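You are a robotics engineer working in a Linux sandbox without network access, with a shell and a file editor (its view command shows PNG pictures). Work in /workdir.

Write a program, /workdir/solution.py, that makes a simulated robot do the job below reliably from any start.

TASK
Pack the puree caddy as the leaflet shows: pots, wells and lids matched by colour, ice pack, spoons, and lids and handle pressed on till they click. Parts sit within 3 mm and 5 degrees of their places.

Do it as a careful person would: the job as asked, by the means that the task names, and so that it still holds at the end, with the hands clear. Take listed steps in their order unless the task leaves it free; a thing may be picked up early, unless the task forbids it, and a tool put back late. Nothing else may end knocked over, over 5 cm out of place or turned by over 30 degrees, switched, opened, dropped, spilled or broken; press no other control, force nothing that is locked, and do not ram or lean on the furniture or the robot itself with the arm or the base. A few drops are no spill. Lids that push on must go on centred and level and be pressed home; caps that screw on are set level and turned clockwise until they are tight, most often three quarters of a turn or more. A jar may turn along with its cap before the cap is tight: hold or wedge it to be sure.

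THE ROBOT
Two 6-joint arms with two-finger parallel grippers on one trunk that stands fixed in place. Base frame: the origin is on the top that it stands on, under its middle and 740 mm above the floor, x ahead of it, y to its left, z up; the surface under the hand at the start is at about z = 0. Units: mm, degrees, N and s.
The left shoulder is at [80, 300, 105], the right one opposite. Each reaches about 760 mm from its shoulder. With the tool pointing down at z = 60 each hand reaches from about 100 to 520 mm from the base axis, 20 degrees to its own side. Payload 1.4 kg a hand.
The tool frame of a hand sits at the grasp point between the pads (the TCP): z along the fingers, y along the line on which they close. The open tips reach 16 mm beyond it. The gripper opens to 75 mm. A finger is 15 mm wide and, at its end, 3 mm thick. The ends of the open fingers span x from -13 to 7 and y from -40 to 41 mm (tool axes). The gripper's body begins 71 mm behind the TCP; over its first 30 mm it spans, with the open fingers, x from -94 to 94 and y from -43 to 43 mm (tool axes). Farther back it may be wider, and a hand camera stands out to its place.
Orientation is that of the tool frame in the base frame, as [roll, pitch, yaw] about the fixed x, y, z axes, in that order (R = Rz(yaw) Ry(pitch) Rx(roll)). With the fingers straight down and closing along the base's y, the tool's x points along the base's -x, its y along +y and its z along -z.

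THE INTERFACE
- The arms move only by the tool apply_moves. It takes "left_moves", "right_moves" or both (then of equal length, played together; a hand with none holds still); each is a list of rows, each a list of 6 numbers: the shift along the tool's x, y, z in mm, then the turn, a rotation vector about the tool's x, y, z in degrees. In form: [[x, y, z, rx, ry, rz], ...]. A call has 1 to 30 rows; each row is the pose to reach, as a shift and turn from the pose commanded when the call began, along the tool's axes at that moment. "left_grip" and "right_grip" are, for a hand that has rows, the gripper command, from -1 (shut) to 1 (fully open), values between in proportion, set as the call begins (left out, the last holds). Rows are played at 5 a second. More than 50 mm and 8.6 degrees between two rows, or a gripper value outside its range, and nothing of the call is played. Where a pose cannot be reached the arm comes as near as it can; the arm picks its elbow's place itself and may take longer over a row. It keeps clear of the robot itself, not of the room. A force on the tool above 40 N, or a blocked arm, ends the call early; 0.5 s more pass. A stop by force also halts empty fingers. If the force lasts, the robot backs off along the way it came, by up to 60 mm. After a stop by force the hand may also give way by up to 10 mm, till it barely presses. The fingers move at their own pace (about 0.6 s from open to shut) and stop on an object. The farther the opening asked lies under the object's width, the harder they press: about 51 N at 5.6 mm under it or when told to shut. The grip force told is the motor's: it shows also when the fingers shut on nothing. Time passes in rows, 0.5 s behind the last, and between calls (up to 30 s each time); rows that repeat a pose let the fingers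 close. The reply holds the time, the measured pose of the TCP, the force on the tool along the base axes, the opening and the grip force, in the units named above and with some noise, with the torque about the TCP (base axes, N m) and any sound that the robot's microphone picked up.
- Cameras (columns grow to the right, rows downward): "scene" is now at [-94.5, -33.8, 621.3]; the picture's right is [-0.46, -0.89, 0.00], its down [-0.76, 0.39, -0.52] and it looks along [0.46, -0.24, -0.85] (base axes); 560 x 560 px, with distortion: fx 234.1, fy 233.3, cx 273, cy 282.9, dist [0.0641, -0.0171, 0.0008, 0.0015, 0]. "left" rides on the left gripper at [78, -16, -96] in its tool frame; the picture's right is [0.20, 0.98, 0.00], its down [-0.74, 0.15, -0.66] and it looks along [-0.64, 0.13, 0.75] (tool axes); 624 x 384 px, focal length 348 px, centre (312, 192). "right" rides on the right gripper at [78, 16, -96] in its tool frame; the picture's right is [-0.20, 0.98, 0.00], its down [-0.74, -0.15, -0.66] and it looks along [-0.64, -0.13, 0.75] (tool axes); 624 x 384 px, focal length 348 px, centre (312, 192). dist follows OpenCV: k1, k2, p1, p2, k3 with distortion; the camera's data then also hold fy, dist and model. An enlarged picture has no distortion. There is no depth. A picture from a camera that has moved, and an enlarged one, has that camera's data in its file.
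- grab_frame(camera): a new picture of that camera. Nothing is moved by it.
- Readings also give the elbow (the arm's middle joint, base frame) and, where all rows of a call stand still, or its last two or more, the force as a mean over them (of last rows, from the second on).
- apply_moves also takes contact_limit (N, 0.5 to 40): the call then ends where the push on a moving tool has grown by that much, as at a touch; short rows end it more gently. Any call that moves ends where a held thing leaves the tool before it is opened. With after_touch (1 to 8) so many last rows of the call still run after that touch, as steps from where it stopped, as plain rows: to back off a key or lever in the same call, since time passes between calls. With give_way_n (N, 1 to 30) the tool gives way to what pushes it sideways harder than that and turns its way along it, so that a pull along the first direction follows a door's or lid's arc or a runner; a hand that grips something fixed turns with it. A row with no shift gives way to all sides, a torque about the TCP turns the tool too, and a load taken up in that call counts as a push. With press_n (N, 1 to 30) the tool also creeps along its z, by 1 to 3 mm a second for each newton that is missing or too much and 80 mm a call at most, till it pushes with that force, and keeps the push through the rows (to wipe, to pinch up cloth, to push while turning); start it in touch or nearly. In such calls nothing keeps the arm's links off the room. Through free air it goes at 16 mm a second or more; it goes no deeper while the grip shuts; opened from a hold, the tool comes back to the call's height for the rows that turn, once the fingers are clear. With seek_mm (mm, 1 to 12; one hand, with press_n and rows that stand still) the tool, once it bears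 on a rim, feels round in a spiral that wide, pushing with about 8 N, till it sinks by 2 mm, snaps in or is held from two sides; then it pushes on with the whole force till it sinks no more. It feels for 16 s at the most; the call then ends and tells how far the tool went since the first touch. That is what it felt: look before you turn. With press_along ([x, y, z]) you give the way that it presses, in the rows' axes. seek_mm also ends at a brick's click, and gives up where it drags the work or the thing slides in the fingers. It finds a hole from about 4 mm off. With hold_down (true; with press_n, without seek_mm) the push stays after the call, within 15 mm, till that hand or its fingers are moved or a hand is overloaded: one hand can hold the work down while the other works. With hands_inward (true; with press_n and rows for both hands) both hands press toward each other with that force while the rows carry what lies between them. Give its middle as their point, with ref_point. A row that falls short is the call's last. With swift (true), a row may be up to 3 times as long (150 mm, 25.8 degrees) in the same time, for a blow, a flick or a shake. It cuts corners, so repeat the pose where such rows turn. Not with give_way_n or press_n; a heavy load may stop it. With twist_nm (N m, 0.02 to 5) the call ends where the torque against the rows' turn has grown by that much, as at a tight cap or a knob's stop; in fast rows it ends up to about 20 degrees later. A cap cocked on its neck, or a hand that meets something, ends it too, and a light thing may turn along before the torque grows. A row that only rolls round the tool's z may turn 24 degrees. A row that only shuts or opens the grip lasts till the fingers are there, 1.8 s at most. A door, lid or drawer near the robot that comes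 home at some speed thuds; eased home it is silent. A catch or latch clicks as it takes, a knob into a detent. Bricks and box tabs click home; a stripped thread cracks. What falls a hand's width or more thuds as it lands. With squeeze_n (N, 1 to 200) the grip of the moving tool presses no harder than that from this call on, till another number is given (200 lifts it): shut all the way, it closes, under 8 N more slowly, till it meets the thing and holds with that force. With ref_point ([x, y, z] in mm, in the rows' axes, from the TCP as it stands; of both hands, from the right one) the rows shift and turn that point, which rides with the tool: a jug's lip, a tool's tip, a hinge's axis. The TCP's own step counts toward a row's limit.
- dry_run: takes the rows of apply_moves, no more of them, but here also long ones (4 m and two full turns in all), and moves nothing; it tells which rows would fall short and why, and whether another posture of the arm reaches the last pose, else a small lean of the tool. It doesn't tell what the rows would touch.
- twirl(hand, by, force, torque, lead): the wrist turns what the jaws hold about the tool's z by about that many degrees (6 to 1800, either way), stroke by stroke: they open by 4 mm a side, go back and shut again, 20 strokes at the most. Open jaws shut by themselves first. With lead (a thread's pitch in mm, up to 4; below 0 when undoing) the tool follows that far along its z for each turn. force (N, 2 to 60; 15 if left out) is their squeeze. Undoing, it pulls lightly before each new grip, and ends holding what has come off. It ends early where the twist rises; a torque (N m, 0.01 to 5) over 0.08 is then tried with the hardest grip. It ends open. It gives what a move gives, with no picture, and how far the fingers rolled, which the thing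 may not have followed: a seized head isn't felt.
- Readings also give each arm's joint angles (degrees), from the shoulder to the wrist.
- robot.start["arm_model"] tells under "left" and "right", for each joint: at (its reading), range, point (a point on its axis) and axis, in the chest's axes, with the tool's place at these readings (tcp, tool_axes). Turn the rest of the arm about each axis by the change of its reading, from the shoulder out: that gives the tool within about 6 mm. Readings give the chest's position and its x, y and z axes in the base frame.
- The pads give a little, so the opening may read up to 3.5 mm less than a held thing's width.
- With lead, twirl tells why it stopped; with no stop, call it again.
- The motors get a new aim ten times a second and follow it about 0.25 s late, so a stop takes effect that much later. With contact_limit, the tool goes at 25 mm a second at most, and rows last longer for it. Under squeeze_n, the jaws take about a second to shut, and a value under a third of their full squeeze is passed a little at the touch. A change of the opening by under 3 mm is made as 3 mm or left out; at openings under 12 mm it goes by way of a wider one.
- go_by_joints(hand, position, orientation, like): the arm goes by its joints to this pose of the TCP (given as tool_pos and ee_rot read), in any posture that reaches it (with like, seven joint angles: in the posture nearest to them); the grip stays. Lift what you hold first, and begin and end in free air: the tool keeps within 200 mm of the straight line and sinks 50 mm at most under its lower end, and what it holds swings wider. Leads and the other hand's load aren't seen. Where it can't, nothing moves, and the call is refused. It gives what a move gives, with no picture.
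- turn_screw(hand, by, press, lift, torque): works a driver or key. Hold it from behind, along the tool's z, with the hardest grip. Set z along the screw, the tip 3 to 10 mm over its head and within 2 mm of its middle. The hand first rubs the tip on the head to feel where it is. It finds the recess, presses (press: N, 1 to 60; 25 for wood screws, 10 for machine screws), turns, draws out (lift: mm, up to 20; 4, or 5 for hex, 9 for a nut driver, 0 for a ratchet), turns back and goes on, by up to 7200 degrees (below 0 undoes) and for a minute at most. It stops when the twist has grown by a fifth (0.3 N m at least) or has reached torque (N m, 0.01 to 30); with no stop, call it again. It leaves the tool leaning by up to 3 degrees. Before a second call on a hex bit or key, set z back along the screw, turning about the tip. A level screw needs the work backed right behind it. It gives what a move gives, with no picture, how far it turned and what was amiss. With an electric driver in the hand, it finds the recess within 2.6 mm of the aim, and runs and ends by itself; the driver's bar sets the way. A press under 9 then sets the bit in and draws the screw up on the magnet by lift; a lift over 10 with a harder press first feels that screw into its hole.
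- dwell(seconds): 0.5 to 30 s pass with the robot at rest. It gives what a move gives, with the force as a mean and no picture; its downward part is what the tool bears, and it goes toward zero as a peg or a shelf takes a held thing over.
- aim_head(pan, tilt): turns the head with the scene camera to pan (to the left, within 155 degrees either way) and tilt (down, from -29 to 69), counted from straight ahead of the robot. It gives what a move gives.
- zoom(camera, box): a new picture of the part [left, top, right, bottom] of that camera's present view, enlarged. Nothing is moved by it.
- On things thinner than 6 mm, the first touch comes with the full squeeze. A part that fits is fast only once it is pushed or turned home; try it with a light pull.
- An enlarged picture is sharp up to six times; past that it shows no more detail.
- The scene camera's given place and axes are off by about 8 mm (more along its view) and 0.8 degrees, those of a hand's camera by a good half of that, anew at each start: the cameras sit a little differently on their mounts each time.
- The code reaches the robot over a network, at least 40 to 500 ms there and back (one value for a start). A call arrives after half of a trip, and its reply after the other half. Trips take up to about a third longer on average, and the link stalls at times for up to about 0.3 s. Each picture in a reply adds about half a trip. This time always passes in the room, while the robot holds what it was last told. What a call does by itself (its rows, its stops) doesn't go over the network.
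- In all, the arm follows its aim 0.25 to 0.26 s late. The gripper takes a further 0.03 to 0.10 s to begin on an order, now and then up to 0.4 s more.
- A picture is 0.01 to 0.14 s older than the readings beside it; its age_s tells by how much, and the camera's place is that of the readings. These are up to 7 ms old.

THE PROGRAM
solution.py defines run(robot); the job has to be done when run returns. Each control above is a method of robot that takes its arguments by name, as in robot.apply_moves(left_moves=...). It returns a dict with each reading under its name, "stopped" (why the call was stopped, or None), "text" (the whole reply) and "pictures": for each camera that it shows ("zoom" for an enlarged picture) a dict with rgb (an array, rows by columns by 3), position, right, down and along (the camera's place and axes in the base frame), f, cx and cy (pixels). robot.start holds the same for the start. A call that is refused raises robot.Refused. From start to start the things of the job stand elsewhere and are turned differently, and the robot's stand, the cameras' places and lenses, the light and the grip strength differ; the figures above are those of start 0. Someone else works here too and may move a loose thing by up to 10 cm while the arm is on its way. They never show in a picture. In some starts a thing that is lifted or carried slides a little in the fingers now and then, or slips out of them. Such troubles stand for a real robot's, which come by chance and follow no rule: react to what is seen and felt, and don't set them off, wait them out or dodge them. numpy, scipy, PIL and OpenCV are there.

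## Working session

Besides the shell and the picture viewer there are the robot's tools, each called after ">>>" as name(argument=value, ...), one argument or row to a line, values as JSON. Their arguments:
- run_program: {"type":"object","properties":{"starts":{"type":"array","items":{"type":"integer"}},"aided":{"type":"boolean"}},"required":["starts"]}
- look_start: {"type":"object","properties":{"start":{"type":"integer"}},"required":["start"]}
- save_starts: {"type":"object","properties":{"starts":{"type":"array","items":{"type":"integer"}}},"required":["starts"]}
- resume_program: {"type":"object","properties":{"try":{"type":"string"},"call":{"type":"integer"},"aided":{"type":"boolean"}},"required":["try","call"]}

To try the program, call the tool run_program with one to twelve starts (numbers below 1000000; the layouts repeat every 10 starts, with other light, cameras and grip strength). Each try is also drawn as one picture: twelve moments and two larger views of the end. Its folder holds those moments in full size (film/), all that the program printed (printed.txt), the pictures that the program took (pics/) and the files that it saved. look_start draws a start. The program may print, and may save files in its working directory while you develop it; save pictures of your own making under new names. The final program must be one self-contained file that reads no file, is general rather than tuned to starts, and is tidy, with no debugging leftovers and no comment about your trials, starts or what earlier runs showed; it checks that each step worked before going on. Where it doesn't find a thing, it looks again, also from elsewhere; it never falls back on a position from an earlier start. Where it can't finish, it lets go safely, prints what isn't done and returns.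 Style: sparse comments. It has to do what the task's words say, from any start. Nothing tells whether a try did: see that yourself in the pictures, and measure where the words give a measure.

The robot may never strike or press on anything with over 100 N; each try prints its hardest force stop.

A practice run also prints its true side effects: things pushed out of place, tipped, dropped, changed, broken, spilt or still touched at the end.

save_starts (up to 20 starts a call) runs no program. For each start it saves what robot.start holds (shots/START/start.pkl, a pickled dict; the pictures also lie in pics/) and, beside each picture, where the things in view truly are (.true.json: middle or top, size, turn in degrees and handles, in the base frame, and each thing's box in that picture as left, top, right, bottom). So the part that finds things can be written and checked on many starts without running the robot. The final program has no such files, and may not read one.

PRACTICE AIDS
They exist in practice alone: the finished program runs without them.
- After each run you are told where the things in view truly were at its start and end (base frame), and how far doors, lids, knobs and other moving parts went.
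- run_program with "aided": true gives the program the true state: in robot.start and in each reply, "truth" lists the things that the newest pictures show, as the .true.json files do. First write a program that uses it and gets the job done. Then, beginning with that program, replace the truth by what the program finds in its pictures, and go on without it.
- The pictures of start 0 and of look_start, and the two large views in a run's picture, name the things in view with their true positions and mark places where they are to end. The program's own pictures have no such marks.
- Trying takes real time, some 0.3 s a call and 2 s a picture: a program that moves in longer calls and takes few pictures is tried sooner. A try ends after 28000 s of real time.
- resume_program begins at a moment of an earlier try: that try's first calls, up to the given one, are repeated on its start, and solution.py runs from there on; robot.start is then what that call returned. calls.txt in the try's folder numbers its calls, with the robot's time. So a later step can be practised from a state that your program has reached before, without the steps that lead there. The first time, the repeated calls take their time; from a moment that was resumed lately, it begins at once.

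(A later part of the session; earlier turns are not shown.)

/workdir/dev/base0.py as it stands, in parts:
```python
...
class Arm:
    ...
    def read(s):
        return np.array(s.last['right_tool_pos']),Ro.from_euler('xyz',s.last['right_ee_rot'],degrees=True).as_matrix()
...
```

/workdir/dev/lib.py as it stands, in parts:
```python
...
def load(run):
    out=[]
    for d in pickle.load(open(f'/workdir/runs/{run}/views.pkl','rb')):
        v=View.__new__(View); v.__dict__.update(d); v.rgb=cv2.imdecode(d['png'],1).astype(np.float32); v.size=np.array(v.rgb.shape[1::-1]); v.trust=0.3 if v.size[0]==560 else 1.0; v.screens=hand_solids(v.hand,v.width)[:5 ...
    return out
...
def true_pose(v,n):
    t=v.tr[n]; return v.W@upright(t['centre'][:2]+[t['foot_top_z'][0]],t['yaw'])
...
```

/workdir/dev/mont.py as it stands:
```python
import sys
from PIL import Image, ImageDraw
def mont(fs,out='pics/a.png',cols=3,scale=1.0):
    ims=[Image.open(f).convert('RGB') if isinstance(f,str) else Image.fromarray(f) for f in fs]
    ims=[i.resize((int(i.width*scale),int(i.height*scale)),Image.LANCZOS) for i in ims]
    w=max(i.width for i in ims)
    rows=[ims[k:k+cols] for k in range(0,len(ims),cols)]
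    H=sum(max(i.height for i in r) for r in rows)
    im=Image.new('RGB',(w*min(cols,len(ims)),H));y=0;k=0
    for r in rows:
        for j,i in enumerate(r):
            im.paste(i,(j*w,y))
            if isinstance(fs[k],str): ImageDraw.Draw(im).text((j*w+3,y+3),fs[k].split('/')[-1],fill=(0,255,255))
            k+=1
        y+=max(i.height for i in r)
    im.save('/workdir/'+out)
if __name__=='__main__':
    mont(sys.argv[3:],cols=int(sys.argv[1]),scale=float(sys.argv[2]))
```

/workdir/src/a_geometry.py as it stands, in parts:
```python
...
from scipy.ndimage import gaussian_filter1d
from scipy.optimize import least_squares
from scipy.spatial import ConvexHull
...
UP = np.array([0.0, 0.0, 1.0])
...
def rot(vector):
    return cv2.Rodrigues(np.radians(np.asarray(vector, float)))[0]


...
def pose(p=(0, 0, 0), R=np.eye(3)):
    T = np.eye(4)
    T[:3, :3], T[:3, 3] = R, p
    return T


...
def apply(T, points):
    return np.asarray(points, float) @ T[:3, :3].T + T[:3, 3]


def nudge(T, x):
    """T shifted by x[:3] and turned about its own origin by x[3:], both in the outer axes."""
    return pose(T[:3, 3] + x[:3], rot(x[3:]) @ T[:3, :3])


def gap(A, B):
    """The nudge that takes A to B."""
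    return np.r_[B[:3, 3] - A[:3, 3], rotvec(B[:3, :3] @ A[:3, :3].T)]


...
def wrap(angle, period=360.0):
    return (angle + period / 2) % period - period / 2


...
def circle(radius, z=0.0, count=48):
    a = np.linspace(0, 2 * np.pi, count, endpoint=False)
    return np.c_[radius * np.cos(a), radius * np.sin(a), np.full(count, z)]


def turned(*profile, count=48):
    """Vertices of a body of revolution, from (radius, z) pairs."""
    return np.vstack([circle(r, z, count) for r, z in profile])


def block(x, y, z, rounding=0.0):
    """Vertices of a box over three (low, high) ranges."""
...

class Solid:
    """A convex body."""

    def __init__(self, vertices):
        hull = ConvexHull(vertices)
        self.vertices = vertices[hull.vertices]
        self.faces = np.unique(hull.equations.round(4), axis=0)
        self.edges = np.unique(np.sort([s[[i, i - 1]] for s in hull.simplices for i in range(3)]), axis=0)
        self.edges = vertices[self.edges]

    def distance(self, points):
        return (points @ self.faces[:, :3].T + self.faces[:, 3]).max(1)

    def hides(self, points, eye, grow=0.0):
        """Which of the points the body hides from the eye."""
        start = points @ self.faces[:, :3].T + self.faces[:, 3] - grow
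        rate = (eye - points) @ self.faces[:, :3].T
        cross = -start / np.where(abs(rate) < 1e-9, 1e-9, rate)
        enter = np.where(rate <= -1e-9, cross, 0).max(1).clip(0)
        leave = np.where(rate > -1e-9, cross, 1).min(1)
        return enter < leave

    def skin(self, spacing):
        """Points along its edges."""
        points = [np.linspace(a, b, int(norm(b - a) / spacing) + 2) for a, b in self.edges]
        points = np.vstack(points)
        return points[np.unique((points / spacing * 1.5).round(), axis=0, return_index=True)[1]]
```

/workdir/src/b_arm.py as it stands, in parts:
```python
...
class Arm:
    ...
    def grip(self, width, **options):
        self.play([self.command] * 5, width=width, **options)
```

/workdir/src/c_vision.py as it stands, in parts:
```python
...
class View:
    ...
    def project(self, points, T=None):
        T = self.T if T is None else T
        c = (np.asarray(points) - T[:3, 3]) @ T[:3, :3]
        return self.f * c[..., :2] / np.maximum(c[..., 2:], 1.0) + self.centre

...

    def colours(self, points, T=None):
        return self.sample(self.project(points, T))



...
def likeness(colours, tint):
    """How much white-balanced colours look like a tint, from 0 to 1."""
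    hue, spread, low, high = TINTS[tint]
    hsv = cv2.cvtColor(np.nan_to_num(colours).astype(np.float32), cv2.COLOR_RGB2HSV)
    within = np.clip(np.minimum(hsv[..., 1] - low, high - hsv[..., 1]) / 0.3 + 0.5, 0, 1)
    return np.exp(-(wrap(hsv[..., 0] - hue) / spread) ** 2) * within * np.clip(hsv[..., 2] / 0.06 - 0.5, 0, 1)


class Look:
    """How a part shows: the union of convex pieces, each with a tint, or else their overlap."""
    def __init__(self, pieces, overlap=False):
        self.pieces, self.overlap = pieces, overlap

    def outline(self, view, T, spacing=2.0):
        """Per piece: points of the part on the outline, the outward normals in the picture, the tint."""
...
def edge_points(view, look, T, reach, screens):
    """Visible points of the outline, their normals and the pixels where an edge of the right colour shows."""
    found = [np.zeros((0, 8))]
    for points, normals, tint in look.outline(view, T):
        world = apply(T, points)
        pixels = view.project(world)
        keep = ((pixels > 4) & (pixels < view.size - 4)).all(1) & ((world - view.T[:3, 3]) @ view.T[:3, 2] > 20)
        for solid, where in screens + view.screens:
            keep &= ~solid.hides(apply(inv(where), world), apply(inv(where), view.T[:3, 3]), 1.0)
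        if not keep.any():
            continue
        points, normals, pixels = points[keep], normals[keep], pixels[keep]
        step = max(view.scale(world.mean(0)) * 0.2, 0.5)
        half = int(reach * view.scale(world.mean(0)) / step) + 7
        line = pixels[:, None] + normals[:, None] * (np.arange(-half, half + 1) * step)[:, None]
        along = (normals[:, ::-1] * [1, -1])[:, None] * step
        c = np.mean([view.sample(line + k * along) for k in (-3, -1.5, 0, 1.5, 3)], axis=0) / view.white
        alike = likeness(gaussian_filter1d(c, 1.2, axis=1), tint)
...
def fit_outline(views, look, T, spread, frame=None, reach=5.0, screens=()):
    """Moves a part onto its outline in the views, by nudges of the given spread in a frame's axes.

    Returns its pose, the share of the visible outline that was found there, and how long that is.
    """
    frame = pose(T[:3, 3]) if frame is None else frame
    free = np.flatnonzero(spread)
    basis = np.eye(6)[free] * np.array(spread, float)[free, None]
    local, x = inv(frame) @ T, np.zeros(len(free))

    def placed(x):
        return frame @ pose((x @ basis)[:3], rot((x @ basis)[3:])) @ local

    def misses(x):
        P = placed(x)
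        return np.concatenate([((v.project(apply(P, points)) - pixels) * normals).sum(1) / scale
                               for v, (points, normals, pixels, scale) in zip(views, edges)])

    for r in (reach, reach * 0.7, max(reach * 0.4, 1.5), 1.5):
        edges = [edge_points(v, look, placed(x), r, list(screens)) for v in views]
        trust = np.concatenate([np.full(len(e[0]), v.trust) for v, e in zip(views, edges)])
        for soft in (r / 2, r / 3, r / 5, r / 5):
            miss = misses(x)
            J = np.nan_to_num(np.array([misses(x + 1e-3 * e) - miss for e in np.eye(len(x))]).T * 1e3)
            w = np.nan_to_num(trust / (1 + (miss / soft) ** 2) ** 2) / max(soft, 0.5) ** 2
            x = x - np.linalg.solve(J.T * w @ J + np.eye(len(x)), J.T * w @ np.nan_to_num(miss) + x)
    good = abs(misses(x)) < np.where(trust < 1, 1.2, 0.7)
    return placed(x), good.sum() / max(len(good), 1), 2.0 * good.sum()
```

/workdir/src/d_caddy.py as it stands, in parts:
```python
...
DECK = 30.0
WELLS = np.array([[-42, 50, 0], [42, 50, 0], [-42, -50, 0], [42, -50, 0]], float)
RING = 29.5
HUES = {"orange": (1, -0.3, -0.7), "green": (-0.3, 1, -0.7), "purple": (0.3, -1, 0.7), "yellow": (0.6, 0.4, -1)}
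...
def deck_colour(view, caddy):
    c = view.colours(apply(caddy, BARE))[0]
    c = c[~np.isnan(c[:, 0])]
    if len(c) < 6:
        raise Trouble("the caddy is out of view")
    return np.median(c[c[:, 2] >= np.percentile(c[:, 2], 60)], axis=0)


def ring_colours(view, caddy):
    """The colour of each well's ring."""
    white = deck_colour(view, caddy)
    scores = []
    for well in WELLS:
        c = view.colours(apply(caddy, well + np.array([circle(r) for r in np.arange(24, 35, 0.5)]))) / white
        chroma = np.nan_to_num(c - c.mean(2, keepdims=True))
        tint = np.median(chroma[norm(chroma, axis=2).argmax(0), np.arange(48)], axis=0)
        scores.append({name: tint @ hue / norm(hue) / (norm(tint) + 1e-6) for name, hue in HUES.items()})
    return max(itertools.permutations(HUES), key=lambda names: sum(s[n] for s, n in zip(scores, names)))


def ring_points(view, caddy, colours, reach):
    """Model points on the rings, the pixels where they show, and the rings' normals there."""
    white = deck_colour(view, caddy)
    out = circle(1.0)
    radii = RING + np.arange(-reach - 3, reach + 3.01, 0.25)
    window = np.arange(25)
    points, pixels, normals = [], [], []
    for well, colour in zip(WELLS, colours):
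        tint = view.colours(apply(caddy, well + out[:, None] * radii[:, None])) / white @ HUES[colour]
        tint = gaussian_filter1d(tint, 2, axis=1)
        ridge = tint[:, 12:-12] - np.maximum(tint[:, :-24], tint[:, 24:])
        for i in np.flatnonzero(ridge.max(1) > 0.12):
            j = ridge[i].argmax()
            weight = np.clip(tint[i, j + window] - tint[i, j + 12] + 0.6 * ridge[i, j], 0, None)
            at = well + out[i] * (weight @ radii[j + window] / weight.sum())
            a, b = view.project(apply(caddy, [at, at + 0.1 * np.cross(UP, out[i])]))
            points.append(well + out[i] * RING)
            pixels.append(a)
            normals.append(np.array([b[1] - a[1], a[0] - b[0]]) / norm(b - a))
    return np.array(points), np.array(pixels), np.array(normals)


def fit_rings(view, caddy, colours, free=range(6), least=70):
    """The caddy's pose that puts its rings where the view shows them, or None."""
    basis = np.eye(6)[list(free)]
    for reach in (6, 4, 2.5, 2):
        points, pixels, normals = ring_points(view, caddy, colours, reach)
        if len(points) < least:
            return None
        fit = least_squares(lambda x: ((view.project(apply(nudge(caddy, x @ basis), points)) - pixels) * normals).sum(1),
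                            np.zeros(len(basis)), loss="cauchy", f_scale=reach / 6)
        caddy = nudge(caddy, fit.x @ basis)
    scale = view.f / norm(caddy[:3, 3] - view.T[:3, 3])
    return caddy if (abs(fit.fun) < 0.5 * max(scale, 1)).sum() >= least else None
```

View /workdir/pics/a.png

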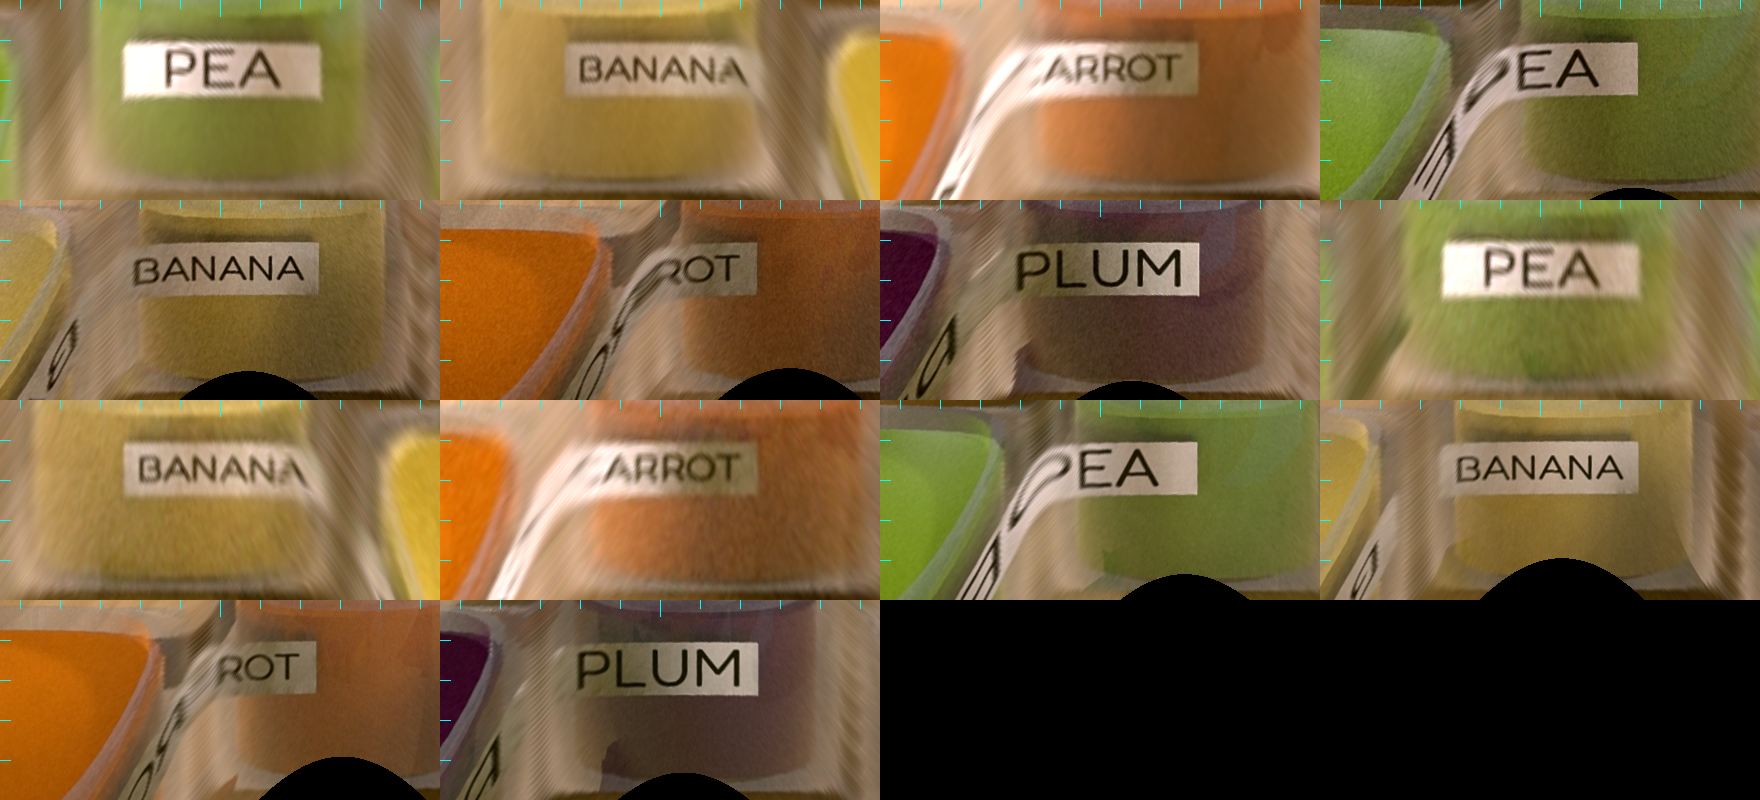

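```bash
cd /workdir && python3 - <<'E'
s=open('src/a_geometry.py').read()
i=s.index('class Solid:')
s=s[:i]+'''def rod(a, b, radius):
    """Vertices of a cylinder between two points of the x-z plane."""
    a, b = np.array([a[0], 0, a[1]]), np.array([b[0], 0, b[1]])
    ring = circle(radius, count=24) @ rot([0, np.degrees(np.arctan2(*(b - a)[::2])), 0]).T
    return np.vstack([a + ring, b + ring])


class Solid:
    """A convex body."""

    def __init__(self, vertices):
        hull = ConvexHull(vertices)
        self.vertices = vertices[hull.vertices]
        self.faces = np.unique(hull.equations.round(4), axis=0)

    def hides(self, points, eye, grow):
        """Which of the points the body hides from the eye."""
        start = points @ self.faces[:, :3].T + self.faces[:, 3] - grow
        rate = (eye - points) @ self.faces[:, :3].T
        cross = -start / np.where(abs(rate) < 1e-9, 1e-9, rate)
        enter = np.where(rate <= -1e-9, cross, 0).max(1).clip(0)
        leave = np.where(rate > -1e-9, cross, 1).min(1)
        return enter < leave


def clearance(these, those, enough=20.0):
    """The least distance between two lists of placed solids."""
    these, those = ([apply(T, solid.vertices) for solid, T in group] for group in (these, those))
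    boxes = np.array([[b.min(0), b.max(0)] for b in those])
    for a in these:
        apart = norm(np.maximum(boxes[:, 0] - a.max(0), a.min(0) - boxes[:, 1]).clip(0), axis=1)
        for i in np.argsort(apart):
            if apart[i] >= enough:
                break
            first = np.arange(len(a) + len(those[i])) < len(a)
            weights = np.vstack([np.vstack([a - a[0], a[0] - those[i]]).T, 2e3 * first, 2e3 * ~first])
            enough = min(enough, nnls(weights, np.array([0, 0, 0, 2e3, 2e3]), maxiter=5000)[1])
    return enough


'''
s=s.replace("import least_squares","import least_squares, nnls")
open('src/a_geometry.py','w').write(s)

s=open('src/c_vision.py').read()
s=s.replace('''    def colours(self, points, T=None):''','''    def shows(self, points, screens=()):
        """Which of the points lie in the picture and are not hidden."""
        pixels = self.project(points)
        shown = ((pixels > 4) & (pixels < self.size - 4)).all(1) & ((points - self.T[:3, 3]) @ self.T[:3, 2] > 20)
        for solid, T in [*screens, *self.screens]:
            back = inv(T)
            shown[shown] = ~solid.hides(apply(back, points[shown]), apply(back, self.T[:3, 3]), 1.0)
        return shown

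    def colours(self, points, T=None):''')
s=s.replace('''        keep = ((pixels > 4) & (pixels < view.size - 4)).all(1) & ((world - view.T[:3, 3]) @ view.T[:3, 2] > 20)
        for solid, where in screens + view.screens:
            keep &= ~solid.hides(apply(inv(where), world), apply(inv(where), view.T[:3, 3]), 1.0)
''','''        keep = view.shows(world, screens)
''').replace("r, list(screens))","r, screens)")
s+='''
def match_outline(view, look, guesses, reach, screens=(), count=3):
    """Coarse poses, best first: the guesses slid by up to reach to where the part's colour ends at its outline."""
    smooth = cv2.GaussianBlur(view.rgb, (0, 0), 1.5) / view.white
    maps = {tint: likeness(smooth, tint) for _, tint in look.pieces if tint}
    cell = np.array([[x, y, 0] for x in np.arange(-24, 25, 4.0) for y in np.arange(-24, 25, 4.0)])
    tiles = 52 * np.arange(-np.ceil(reach / 52 - 0.5), np.ceil(reach / 52 - 0.5) + 1)
    found = []
    for guess, x, y in itertools.product(guesses, tiles, tiles):
        T = pose([x, y, 0]) @ guess
        if np.hypot(x, y) > reach + 36 or not view.shows(apply(T, look.middle) + cell[::12]).any():
            continue
        total, count_all, count_shown = 0, 0, 0
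        for points, normals, tint in look.outline(view, T, 6.0):
            points = apply(T, points)
            shown = view.shows(points, screens)
            count_all, count_shown = count_all + len(shown), count_shown + shown.sum()
            if shown.any():
                out = 3 * normals[shown] @ view.T[:3, :2].T
                uv = view.project(cell[:, None] + np.r_[points[shown] - out, points[shown] + out]).astype(np.float32)
                inner, outer = np.split(cv2.remap(maps[tint], uv[..., 0], uv[..., 1], cv2.INTER_LINEAR), 2, axis=1)
                total = total + (inner - outer).clip(0, 0.6).sum(1)
        if count_shown:
            found.append((total.max() / (count_all + count_shown), pose(cell[total.argmax()]) @ T))
    best = []
    for score, T in sorted(found, key=lambda item: -item[0]):
        if score > 0.02 and len(best) < count and all(norm(gap(T, other)) > 8 for other in best):
            best.append(T)
    return best


def label_turn(views, T, screens):
    """How far a pot has to be turned from T for its label to be where it shows, or None."""
    angles = np.radians(np.arange(360.0) - 90)
    out = np.c_[np.cos(angles), np.sin(angles), 0 * angles]
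    heights = np.r_[np.arange(20, 24.6, 0.5), np.arange(27, 38.6, 0.5)]
    scores = np.zeros(360)
    for view in views:
        c = view.colours(apply(T, 25 * out[:, None] + UP * heights[:, None])) / view.white
        blue = np.log(cv2.blur(c[..., 2], (3, 1)) + 0.04)
        paler = np.percentile(blue[:, 10:], 85, axis=1) - np.percentile(blue[:, :10], 70, axis=1)
        eye = apply(inv(T), view.T[:3, 3])[:2]
        facing = out[:, :2] @ eye > 25 + 0.3 * norm(eye)
        shown = facing & view.shows(apply(T, 25 * out + UP * 22), screens) & view.shows(apply(T, 25 * out + UP * 38), screens)
        shown &= np.isfinite(paler)
        if shown.sum() > 40:
            level = max(np.percentile(paler[shown], 85), 0.25)
            votes = np.where(shown, np.clip(paler / level - 0.35, -0.3, 0.3), 0)
            scores += np.convolve(np.r_[votes[-49:], votes, votes[:49]], np.ones(99), "valid")
    best = np.flatnonzero(scores > scores.max() - 0.7)
    spread = wrap(best - scores.argmax())
    return wrap(scores.argmax() + spread.mean()) if scores.max() > 6 and np.ptp(spread) < 12 else None

'''
s=s.replace('''        self.pieces, self.overlap = pieces, overlap
''','''        self.pieces, self.overlap = pieces, overlap
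        self.middle = np.vstack([vertices for vertices, _ in pieces]).mean(0)
''')
open('src/c_vision.py','w').write(s)

s=open('src/d_caddy.py').read()
s=s.replace('''def ring_points(view, caddy, colours, reach):''','''def ring_points(view, caddy, colours, reach, screens):''')
s=s.replace('''    white = deck_colour(view, caddy)
    out = circle(1.0)''','''    out = circle(1.0)''').replace("radii[:, None])) / white @ HUES","radii[:, None])) / view.white @ HUES")
s=s.replace('''        for i in np.flatnonzero(ridge.max(1) > 0.12):''','''        shown = np.all([view.shows(apply(caddy, well + out * r), screens) for r in (RING - 1.5, RING + 2)], axis=0)
        for i in np.flatnonzero(shown & (ridge.max(1) > 0.12)):''')
s=s.replace("free=range(6), least=70):","free=range(6), least=70, screens=()):").replace("caddy, colours, reach)\n        if","caddy, colours, reach, screens)\n        if")
s=s.replace('''    white = deck_colour(view, caddy)
    scores''','''    scores''').replace("0.5)]))) / white","0.5)]))) / view.white")
open('src/d_caddy.py','w').write(s)
E
git mv src/e_job.py src/f_job.py 2>/dev/null || mv src/e_job.py src/f_job.py
cat > src/e_parts.py <<'E'
# ---------------------------------------------------------------- the parts

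class Part:
    """A loose part. Its frame stands at the middle of its foot, with x along its width.

    The fingers close along its y, with the TCP at the height grip. Its seat is given from
    the caddy's deck, and it goes into that by depth.
    """

    def __init__(self, name, look, bodies, grip, width, seat, depth, stands_on, squeeze, is_round=False):
        self.name, self.look, self.grip, self.width = name, look, grip, width
        self.bodies = [Solid(vertices) for vertices in bodies]
        self.seat, self.depth, self.stands_on = pose(seat), depth, stands_on
        self.squeeze, self.round = squeeze, is_round
        self.pose = None
        self.packed = False

    def solids(self, T=None):
        return [(body, self.pose if T is None else T) for body in self.bodies]


def pot(tint, well):
    puree = Look([(circle(23.8, 43.9), tint), (circle(23, 50), tint)], overlap=True)
    return Part(f"{tint} pot", puree, [turned((25, 0), (25, 50), count=24)], 46, 50, well - UP * 26, 26, 14, 25, True)


def lid(tint, well):
    look = Look([(turned((28, 0), (28, 10.4), (27.1, 12)), tint)])
    return Part(f"{tint} lid", look, [turned((28, 0), (28, 12), count=24)], 18, 56, well + UP * 16, 8, 9, 40, True)


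def ice_pack():
    look = Look([(block((-55, 55), (-9.3, 9.3), (0, 61.5), 4.5), "blue")])
    return Part("ice pack", look, [block((-55, 55), (-9.5, 9.5), (0, 62))], 56, 19, (0, 0, -26), 26, 4, 60)


def spoon(name, y):
    ball = turned(*[(np.cos(a), np.sin(a)) for a in np.radians(np.arange(-75, 76, 30))], count=12)
    bowl = ball * [11, 3.5, 15] + UP * 104
    shaft = [turned((5.5, 0), (5.5, 30), count=24), turned((5.5, 28), (6.5, 38), (6.5, 72), (4, 90), count=24)]
    look = Look([(piece, "red") for piece in shaft] + [(bowl, None)])
    return Part(name, look, shaft + [bowl], 103, 7, (100, y, -24), 24, 11, 60)


def handle():
    bend = [(60 + 22 * np.cos(a), 84 + 22 * np.sin(a)) for a in np.radians([0, 30, 60, 90])]
    line = [(82, 22)] + bend + [(44, 106)]
    half = [rod(a, b, 6) for a, b in zip(line, line[1:])] + [rod((82, 20), (82, 23), 9.3), rod((82, 0), (82, 21), 5)]
    pieces = half + [piece * [-1, 1, 1] for piece in half] + [block((-45, 45), (-9, 9), (98, 114), 2.5)]
    return Part("handle", Look([(piece, "grey") for piece in pieces]), pieces, 106, 18, (0, 0, -20), 20, 13, 200)


PUREES = {"orange": "carrot", "green": "pea", "purple": "plum", "yellow": "banana"}
CADDY = Solid(block((-118, 118), (-85, 85), (-DECK, 0)))
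RACK = Solid(block((-102, 102), (-62, 20), (-13, 20)))

E
cat > /tmp/t6.py <<'E'
import sys; sys.path.insert(0,'/workdir/dev')
from lib import *
import time
vs=load('009_start0')+load('009_start4')
w=WELLS[0]
parts={**{f'{t} puree pot':pot(t,w) for t in PUREES.values()},**{f'{t} pot lid':lid(t,w) for t in PUREES},'ice pack':ice_pack(),'feeding spoon':spoon('s',0),'caddy handle':handle()}
ims=[]
for v in vs:
    if v.tag.endswith('z') and 'spoon' not in v.tag: continue
    for n,p in parts.items():
        T0=true_pose(v,n)
        if v.shows(np.array([apply(T0,p.look.middle)+[a,b,0] for a in(-20,20) for b in (-20,20)])).sum()<2: continue
        fl=[(Solid(block((-900,900),(-900,900),(-50,{'ice pack':14,'feeding spoon':33,'caddy handle':31}.get(n,-5)))),np.eye(4))]
        t=time.time()
        G=pose([50,-40,0])@T0
        c=match_outline(v,p.look,[G] if p.round or 'spoon' in n else [nudge(G,np.r_[0,0,0,0,0,a]) for a in(-12,-7,-2,3,8,13)],90,fl)
        r=[fit_outline([v],p.look,T,[10,10,0,0,0,0 if p.round or 'spoon' in n else 5],screens=fl) for T in c]
        r.sort(key=lambda x:-x[1]*x[2])
        ex=''
        if r and 'puree' in n: ex=label_turn([v],nudge(r[0][0],np.r_[0,0,0,0,0,20]),[]); ex=ex and round(ex+20,1)
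        print(v.tag[:12].ljust(12),n[:12].ljust(12),[(tuple(gap(T0,T)[[0,1,5]].round(0).astype(int).tolist()),round(float(a),2),int(b)) for T,a,b in r],round(time.time()-t,1),ex)
    if v is vs[40]: break
E
python3 /tmp/t6.py
```

```text
s ice pack   carrot puree [((-2, 1, 0), 1.0, 132), ((-31, -35, 0), 0.17, 22), ((-10, -15, 0), 0.08, 10)] 0.1 0.0
s ice pack   pea puree po [((-1, 0, 0), 1.0, 132), ((-13, -26, 0), 0.08, 6)] 0.0 1.5
s ice pack   plum puree p [((-1, 1, 0), 1.0, 126), ((-6, -17, 0), 0.05, 6)] 0.0 1.5
s ice pack   ice pack     [((-1, 3, 1), 1.0, 200), ((-1, 3, 1), 1.0, 200), ((-1, 3, 10), 0.48, 92)] 0.1 
s pea puree  carrot puree [((-2, 1, 0), 1.0, 64), ((-33, -6, 0), 0.16, 16), ((-5, -13, 0), 0.08, 8)] 0.0 0.0
s pea puree  pea puree po [((-1, 0, 0), 1.0, 132), ((69, -158, 0), 0.53, 36), ((95, -148, 0), 0.14, 8)] 0.0 1.0
s pea puree  plum puree p [((-1, 1, 0), 1.0, 126), ((-4, -13, 0), 0.06, 8)] 0.0 2.5
s pea puree  banana puree [((-2, 0, 0), 1.0, 134), ((-9, -50, 0), 0.37, 50), ((-4, -155, 0), 0.11, 14)] 0.0 1.5
s pea puree  ice pack     [((-1, 3, 2), 1.0, 42), ((-1, 2, -11), 0.84, 42), ((9, -30, 13), 0.43, 18)] 0.0 
s banana pur carrot puree [((-2, 1, 0), 1.0, 132), ((-12, -165, 0), 0.37, 14), ((-29, -51, 0), 0.12, 16)] 0.0 0.0
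s banana pur pea puree po [((-1, 1, 0), 1.0, 132), ((-3, -12, 0), 0.14, 18)] 0.0 1.0
s banana pur plum puree p [((-1, 1, 0), 1.0, 96), ((9, -14, 0), 0.06, 4)] 0.0 3.0
s banana pur banana puree [((-2, 0, 0), 1.0, 134), ((-9, -50, 0), 0.31, 42), ((-19, -106, 0), 0.23, 28)] 0.1 1.5
s carrot pur carrot puree [((-2, 1, 0), 1.0, 132), ((-30, -51, 0), 0.11, 14), ((-32, -8, 0), 0.11, 14)] 0.1 -0.5
s carrot pur pea puree po [((-1, 0, 0), 1.0, 104), ((9, -17, 0), 0.03, 2)] 0.0 0.5
s carrot pur plum puree p [((-1, 1, 0), 1.0, 126), ((-6, -16, 0), 0.03, 4)] 0.0 1.5
s carrot pur banana puree [((-2, 0, 0), 1.0, 134), ((-9, -50, 0), 0.34, 46), ((-58, -16, 0), 0.18, 24)] 0.1 1.5
s carrot pur ice pack     [((-1, 2, 1), 1.0, 200), ((-1, 2, 1), 1.0, 200), ((-1, 3, 10), 0.49, 98)] 0.1 
s left       carrot puree [((-2, 1, 0), 1.0, 132), ((-33, -7, 0), 0.21, 28), ((-10, -15, 0), 0.08, 10)] 0.1 0.5
s left       pea puree po [((-1, 0, 0), 1.0, 132), ((5, -153, 0), 0.25, 32), ((66, -158, 0), 0.19, 24)] 0.0 1.0
s left       plum puree p [((-1, 1, 0), 1.0, 126), ((-5, -14, 0), 0.05, 6)] 0.0 1.5
s left       banana puree [((-2, 0, 0), 0.99, 132), ((-10, -50, 0), 0.38, 52), ((-4, -156, 0), 0.14, 18)] 0.1 -1.5
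s left       ice pack     [((-1, 3, 1), 0.97, 194), ((-1, 3, 1), 0.97, 194), ((-1, 3, 11), 0.44, 84)] 0.1 
pea puree po carrot puree [((-3, 0, 0), 0.94, 90), ((-3, 0, 0), 0.9, 88), ((-28, 7, 0), 0.12, 12)] 0.1 None
pea puree po pea puree po [((-1, 0, 0), 0.78, 90), ((-4, -14, 0), 0.17, 20), ((27, -9, 0), 0.04, 4)] 0.1 0.0
pea puree po banana puree [((-6, -161, 0), 0.27, 32), ((-12, -75, 0), 0.18, 18), ((-28, -63, 0), 0.18, 16)] 0.1 None
banana puree carrot puree [((-3, -1, 0), 1.0, 18), ((-36, -44, 0), 0.17, 18), ((-28, 16, 0), 0.02, 2)] 0.1 None
banana puree pea puree po [((-2, -1, 0), 1.0, 56), ((23, 9, 0), 0.04, 4)] 0.0 None
banana puree plum puree p [((-1, -1, 0), 0.73, 60)] 0.0 37.0
banana puree banana puree [((-3, -1, 0), 0.72, 84), ((-18, -44, 0), 0.26, 34), ((174, 36, 0), 0.0, 0)] 0.1 1.0
banana puree ice pack     [((-1, 8, 2), 1.0, 84), ((-7, 13, 14), 0.4, 36), ((-6, 9, 12), 0.38, 32)] 0.1 
carrot puree carrot puree [((-4, 0, 0), 1.0, 118), ((-28, -44, 0), 0.12, 14), ((122, 4, 0), 0.0, 0)] 0.1 0.0
carrot puree plum puree p [((-2, 0, 0), 1.0, 78)] 0.0 None
carrot puree banana puree [((-4, 0, 0), 1.0, 66), ((27, -10, 0), 0.04, 4), ((70, 40, 0), 0.0, 0)] 0.1 None
carrot puree ice pack     [((-2, 2, 0), 0.93, 132), ((-2, 2, 0), 0.93, 132), ((-2, 2, 0), 0.93, 132)] 0.1 
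plum puree p pea puree po [((-1, 0, 0), 0.97, 58), ((25, 1, 0), 0.05, 6)] 0.0 None
plum puree p plum puree p [((-1, 1, 0), 0.83, 96), ((-8, -17, 0), 0.08, 10), ((-25, 5, 0), 0.05, 6)] 0.1 2.0
plum puree p banana puree [((-3, 1, 0), 0.92, 70), ((42, -77, 0), 0.19, 22), ((-2, -51, 0), 0.17, 20)] 0.1 None
plum puree p ice pack     [((0, 2, 2), 0.97, 136), ((0, 2, 2), 0.91, 128), ((0, 3, 0), 0.83, 116)] 0.1 
ice a        carrot puree [((-4, 0, 0), 1.0, 74), ((24, -149, 0), 0.14, 12), ((26, -14, 0), 0.03, 4)] 0.1 None
ice a        plum puree p [((-3, 1, 0), 1.0, 62), ((-11, -24, 0), 0.05, 2)] 0.0 None
ice a        ice pack     [((-2, 2, -1), 0.82, 152), ((-2, 2, -1), 0.82, 152), ((-2, 2, -1), 0.81, 150)] 0.1 
ice b        carrot puree [((50, -95, 0), 0.12, 14), ((-2, -39, 0), 0.04, 4), ((26, 8, 0), 0.0, 0)] 0.1 None
ice b        plum puree p [((-2, -1, 0), 1.0, 104), ((-17, -15, 0), 0.12, 6), ((27, 6, 0), 0.05, 6)] 0.1 None
ice b        ice pack     [((-3, 0, 0), 0.87, 136), ((-3, 0, 0), 0.86, 134), ((-3, 0, 0), 0.86, 134)] 0.1 
s right cadd orange pot l [((2, -1, 0), 1.0, 172), ((-1, -14, 0), 0.15, 26), ((25, 7, 0), 0.12, 20)] 0.0 
s right cadd green pot li [((45, 86, 0), 0.13, 18), ((-14, 84, 0), 0.07, 12)] 0.0 
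s right cadd purple pot l [] 0.0 
s right cadd yellow pot l [((3, 0, 0), 0.2, 34), ((-13, -50, 0), 0.16, 28), ((-76, -49, 0), 0.12, 18)] 0.0 
s right cadd feeding spoo [] 0.0 
s right cadd caddy handle [((-41, -9, -12), 0.4, 224), ((-66, -49, 9), 0.34, 170), ((-62, -64, 14), 0.33, 150)] 0.5 
s caddy hand orange pot l [((2, -1, 0), 1.0, 64), ((21, -1, 0), 0.21, 22), ((10, -11, 0), 0.17, 12)] 0.0 
s caddy hand green pot li [((45, 86, 0), 0.11, 18)] 0.0 
s caddy hand yellow pot l [((3, 0, 0), 0.2, 34), ((-29, -38, 0), 0.18, 22), ((6, -49, 0), 0.14, 22)] 0.0 
s caddy hand feeding spoo [] 0.0 
s caddy hand caddy handle [((-65, -47, 8), 0.31, 154), ((-64, -41, 4), 0.29, 152), ((-62, -62, 14), 0.29, 140)] 0.9 
s feeding sp orange pot l [((2, 0, 0), 1.0, 92), ((52, 44, 0), 0.11, 18), ((25, 9, 0), 0.1, 14)] 0.0 
s feeding sp green pot li [((45, 87, 0), 0.11, 18), ((-11, 88, 0), 0.07, 12)] 0.0 
s feeding sp purple pot l [] 0.0 
s feeding sp yellow pot l [((2, 0, 0), 0.2, 34), ((24, -49, 0), 0.15, 24), ((-29, -38, 0), 0.17, 16)] 0.0 
s feeding sp feeding spoo [] 0.0 
s feeding sp caddy handle [((-47, -3, -12), 0.43, 236), ((-66, -48, 9), 0.33, 152), ((-63, -61, 14), 0.31, 140)] 0.9 
s right      orange pot l [((2, -1, 0), 0.99, 170), ((5, -10, 0), 0.23, 40), ((7, -153, 0), 0.14, 24)] 0.0 
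s right      green pot li [((45, 87, 0), 0.1, 16), ((10, 85, 0), 0.07, 12)] 0.0 
s right      purple pot l [] 0.0 
s right      yellow pot l [((-15, -50, 0), 0.16, 28), ((3, 0, 0), 0.16, 28), ((93, -151, 0), 0.11, 18)] 0.0 
s right      feeding spoo [] 0.0 
s right      caddy handle [((-40, -6, -13), 0.4, 220), ((-60, -65, 13), 0.27, 132), ((-77, -105, 2), 0.24, 126)] 0.9 
purple pot l orange pot l [((3, -1, 0), 0.88, 140), ((10, -47, 0), 0.14, 18), ((4, 41, 0), 0.05, 8)] 0.0 
purple pot l green pot li [((2, 0, 0), 1.0, 136), ((-3, -9, 0), 0.12, 22), ((24, -13, 0), 0.03, 4)] 0.0 
purple pot l purple pot l [((2, 0, 0), 0.98, 172), ((2, -2, 0), 0.24, 42), ((8, 35, 0), 0.04, 4)] 0.0 
purple pot l yellow pot l [((3, 0, 0), 0.98, 98), ((33, -80, 0), 0.42, 26), ((43, -43, 0), 0.13, 16)] 0.0 
orange pot l orange pot l [((4, 1, 0), 0.98, 172), ((8, -17, 0), 0.08, 14), ((23, 7, 0), 0.05, 8)] 0.0 
orange pot l yellow pot l [((3, 1, 0), 0.98, 124), ((-24, -77, 0), 0.3, 26), ((15, -15, 0), 0.09, 16)] 0.0 
yellow pot l orange pot l [((3, 1, 0), 0.96, 162), ((6, -7, 0), 0.11, 18), ((21, -5, 0), 0.04, 6)] 0.0 
yellow pot l yellow pot l [((3, 2, 0), 0.99, 174), ((-62, -77, 0), 0.15, 20), ((2, -17, 0), 0.1, 18)] 0.0 
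green pot li orange pot l [((3, 0, 0), 0.96, 92), ((34, 43, 0), 0.11, 16), ((22, -2, 0), 0.04, 6)] 0.0 
green pot li green pot li [((2, 1, 0), 0.94, 166), ((32, 14, 0), 0.03, 4), ((-11, -15, 0), 0.02, 4)] 0.0 
green pot li purple pot l [((2, 0, 0), 1.0, 166), ((2, -1, 0), 0.34, 54), ((18, -9, 0), 0.03, 4)] 0.0 
green pot li yellow pot l [((3, 0, 0), 0.96, 154), ((140, -106, 0), 0.21, 14), ((25, -40, 0), 0.14, 14)] 0.0 
green pot li feeding spoo [((3, 0, 0), 0.92, 96), ((20, -31, 0), 0.21, 24), ((-9, 30, 0), 0.13, 12)] 0.1 
spoon a      green pot li [((1, 1, 0), 0.98, 90), ((1, 1, 0), 0.98, 90), ((23, 4, 0), 0.03, 4)] 0.0 
spoon a      yellow pot l [((2, 2, 0), 0.99, 150), ((46, -43, 0), 0.2, 34), ((85, -32, 0), 0.19, 32)] 0.0 
spoon a      feeding spoo [((7, 1, 0), 0.93, 102), ((9, 1, 0), 0.93, 102), ((-3, 2, 0), 0.67, 72)] 0.1 
spoon a      caddy handle [((17, -163, 8), 0.4, 106), ((24, -152, -12), 0.33, 78), ((11, -144, 0), 0.31, 80)] 1.0 
spoon az     feeding spoo [((6, 1, 0), 0.96, 106), ((5, 2, 0), 0.96, 104), ((4, 2, 0), 0.96, 104)] 0.1 
spoon az     caddy handle [((4, 4, -7), 0.46, 154), ((75, 52, -3), 0.42, 126), ((77, 54, -13), 0.31, 94)] 0.8 
spoon b      yellow pot l [((2, 1, 0), 1.0, 74), ((40, 1, 0), 0.16, 26), ((28, -27, 0), 0.16, 22)] 0.0 
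spoon b      feeding spoo [((4, -80, 0), 0.94, 88), ((4, 1, 0), 0.91, 84), ((-29, -68, 0), 0.29, 24)] 0.1 
spoon b      caddy handle [((1, 3, -2), 0.55, 188), ((-2, 1, 2), 0.49, 178), ((2, 1, 0), 0.48, 166)] 1.1 
spoon bz     feeding spoo [((3, 1, 0), 0.96, 88), ((3, -80, 0), 0.94, 88), ((-27, -3, 0), 0.24, 20)] 0.1 
spoon bz     caddy handle [((2, 1, 0), 0.84, 162), ((-7, -1, 8), 0.39, 88), ((5, 1, -2), 0.38, 66)] 0.5 
spoon c      yellow pot l [((2, 2, 0), 1.0, 64), ((81, -26, 0), 0.2, 32), ((37, -13, 0), 0.15, 18)] 0.0 
spoon c      feeding spoo [((8, -78, 0), 0.93, 108), ((10, -79, 0), 0.93, 108), ((7, 4, 0), 0.95, 104)] 0.1 
spoon c      caddy handle [((15, 2, -8), 0.48, 230), ((18, 0, -5), 0.41, 196), ((20, -8, 14), 0.32, 152)] 1.0 
spoon cz     feeding spoo [((5, -78, 0), 1.0, 116), ((6, -78, 0), 0.98, 114), ((7, -78, 0), 0.95, 110)] 0.1 
spoon cz     caddy handle [((9, 1, -1), 0.66, 228), ((13, 2, -7), 0.62, 230), ((18, 1, -9), 0.54, 210)] 0.9 
spoon d      orange pot l [((3, 1, 0), 0.96, 180), ((21, 52, 0), 0.09, 14), ((26, 0, 0), 0.03, 6)] 0.0 
spoon d      green pot li [((2, 2, 0), 0.99, 146), ((3, -1, 0), 0.35, 62), ((25, 5, 0), 0.03, 6)] 0.1 
spoon d      yellow pot l [((2, 2, 0), 0.94, 158), ((-32, -37, 0), 0.2, 34), ((5, -37, 0), 0.18, 26)] 0.0 
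spoon d      feeding spoo [((4, -81, 0), 0.93, 104), ((4, -81, 0), 0.93, 102), ((4, 0, 0), 0.94, 96)] 0.1 
spoon d      caddy handle [((6, -10, 4), 0.5, 208), ((29, -8, -14), 0.47, 184), ((28, -36, -1), 0.38, 164)] 1.1 
spoon dz     yellow pot l [((2, 2, 0), 1.0, 98), ((28, -18, 0), 0.13, 16), ((9, -39, 0), 0.12, 6)] 0.0 
spoon dz     feeding spoo [((3, -80, 0), 0.95, 106), ((4, -80, 0), 0.93, 104), ((4, 1, 0), 0.96, 98)] 0.1 
spoon dz     caddy handle [((2, 3, 1), 0.65, 226), ((26, -53, 8), 0.43, 142), ((18, -25, 2), 0.39, 124)] 0.8 
spoon e      orange pot l [((4, 1, 0), 0.98, 160), ((10, -14, 0), 0.11, 18), ((24, 0, 0), 0.05, 8)] 0.0 
spoon e      green pot li [((3, 2, 0), 0.91, 144), ((29, -17, 0), 0.05, 8), ((0, -16, 0), 0.05, 8)] 0.0 
spoon e      purple pot l [((3, 1, 0), 0.93, 170), ((9, -7, 0), 0.1, 18), ((23, -13, 0), 0.05, 8)] 0.0 
spoon e      yellow pot l [((4, 2, 0), 0.99, 158), ((29, -33, 0), 0.21, 32), ((-4, -33, 0), 0.19, 30)] 0.0 
spoon e      feeding spoo [((3, -1, 0), 0.76, 82), ((3, -2, 0), 0.74, 80), ((5, 30, 0), 0.26, 28)] 0.1 
spoon e      caddy handle [((4, 4, 2), 0.71, 154), ((25, -25, 12), 0.49, 72), ((18, -20, 8), 0.38, 78)] 0.9 
spoon ez     orange pot l [((4, 1, 0), 1.0, 116), ((8, -12, 0), 0.21, 32), ((20, -7, 0), 0.07, 12)] 0.0 
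spoon ez     green pot li [((3, 2, 0), 0.9, 94), ((26, -15, 0), 0.03, 4), ((6, -11, 0), 0.03, 4)] 0.0 
spoon ez     yellow pot l [((4, 2, 0), 0.97, 156), ((27, -34, 0), 0.19, 30), ((-2, -32, 0), 0.19, 30)] 0.0 
spoon ez     feeding spoo [((3, 0, 0), 0.76, 84), ((3, -1, 0), 0.75, 82), ((5, 28, 0), 0.27, 28)] 0.1 
spoon ez     caddy handle [((4, 5, 1), 0.74, 140), ((-12, -8, -12), 0.5, 156), ((-26, -164, 3), 0.31, 58)] 0.7 
spoon f      orange pot l [((3, 1, 0), 0.81, 130), ((22, -7, 0), 0.16, 26), ((22, -20, 0), 0.12, 18)] 0.0 
spoon f      green pot li [((3, 2, 0), 0.92, 154), ((8, -6, 0), 0.1, 16), ((24, -8, 0), 0.07, 12)] 0.0 
spoon f      purple pot l [((3, 1, 0), 0.98, 174), ((3, 1, 0), 0.97, 172), ((12, -3, 0), 0.12, 22)] 0.0 
spoon f      yellow pot l [((3, 2, 0), 1.0, 156), ((4, -26, 0), 0.22, 34), ((-60, -29, 0), 0.17, 26)] 0.0 
spoon f      feeding spoo [((1, -82, 0), 0.95, 118), ((1, -2, 0), 0.92, 108), ((1, -87, 0), 0.89, 110)] 0.1 
spoon f      caddy handle [((0, 2, -2), 0.74, 192), ((-15, 4, -12), 0.62, 202), ((2, -5, 0), 0.67, 170)] 0.9 
spoon fz     orange pot l [((3, 1, 0), 0.9, 76), ((14, -3, 0), 0.2, 22), ((17, -15, 0), 0.11, 14)] 0.0 
spoon fz     green pot li [((2, 2, 0), 1.0, 126), ((-6, -14, 0), 0.09, 12), ((23, -5, 0), 0.02, 4)] 0.0 
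spoon fz     yellow pot l [((3, 2, 0), 0.99, 154), ((5, -27, 0), 0.24, 36), ((-69, -76, 0), 0.23, 28)] 0.0 
spoon fz     feeding spoo [((1, -83, 0), 0.94, 116), ((2, -82, 0), 0.94, 116), ((2, -1, 0), 0.93, 110)] 0.1 
spoon fz     caddy handle [((3, 2, 0), 0.83, 212), ((2, -9, 1), 0.75, 190), ((-15, 4, -12), 0.57, 186)] 0.8 
```

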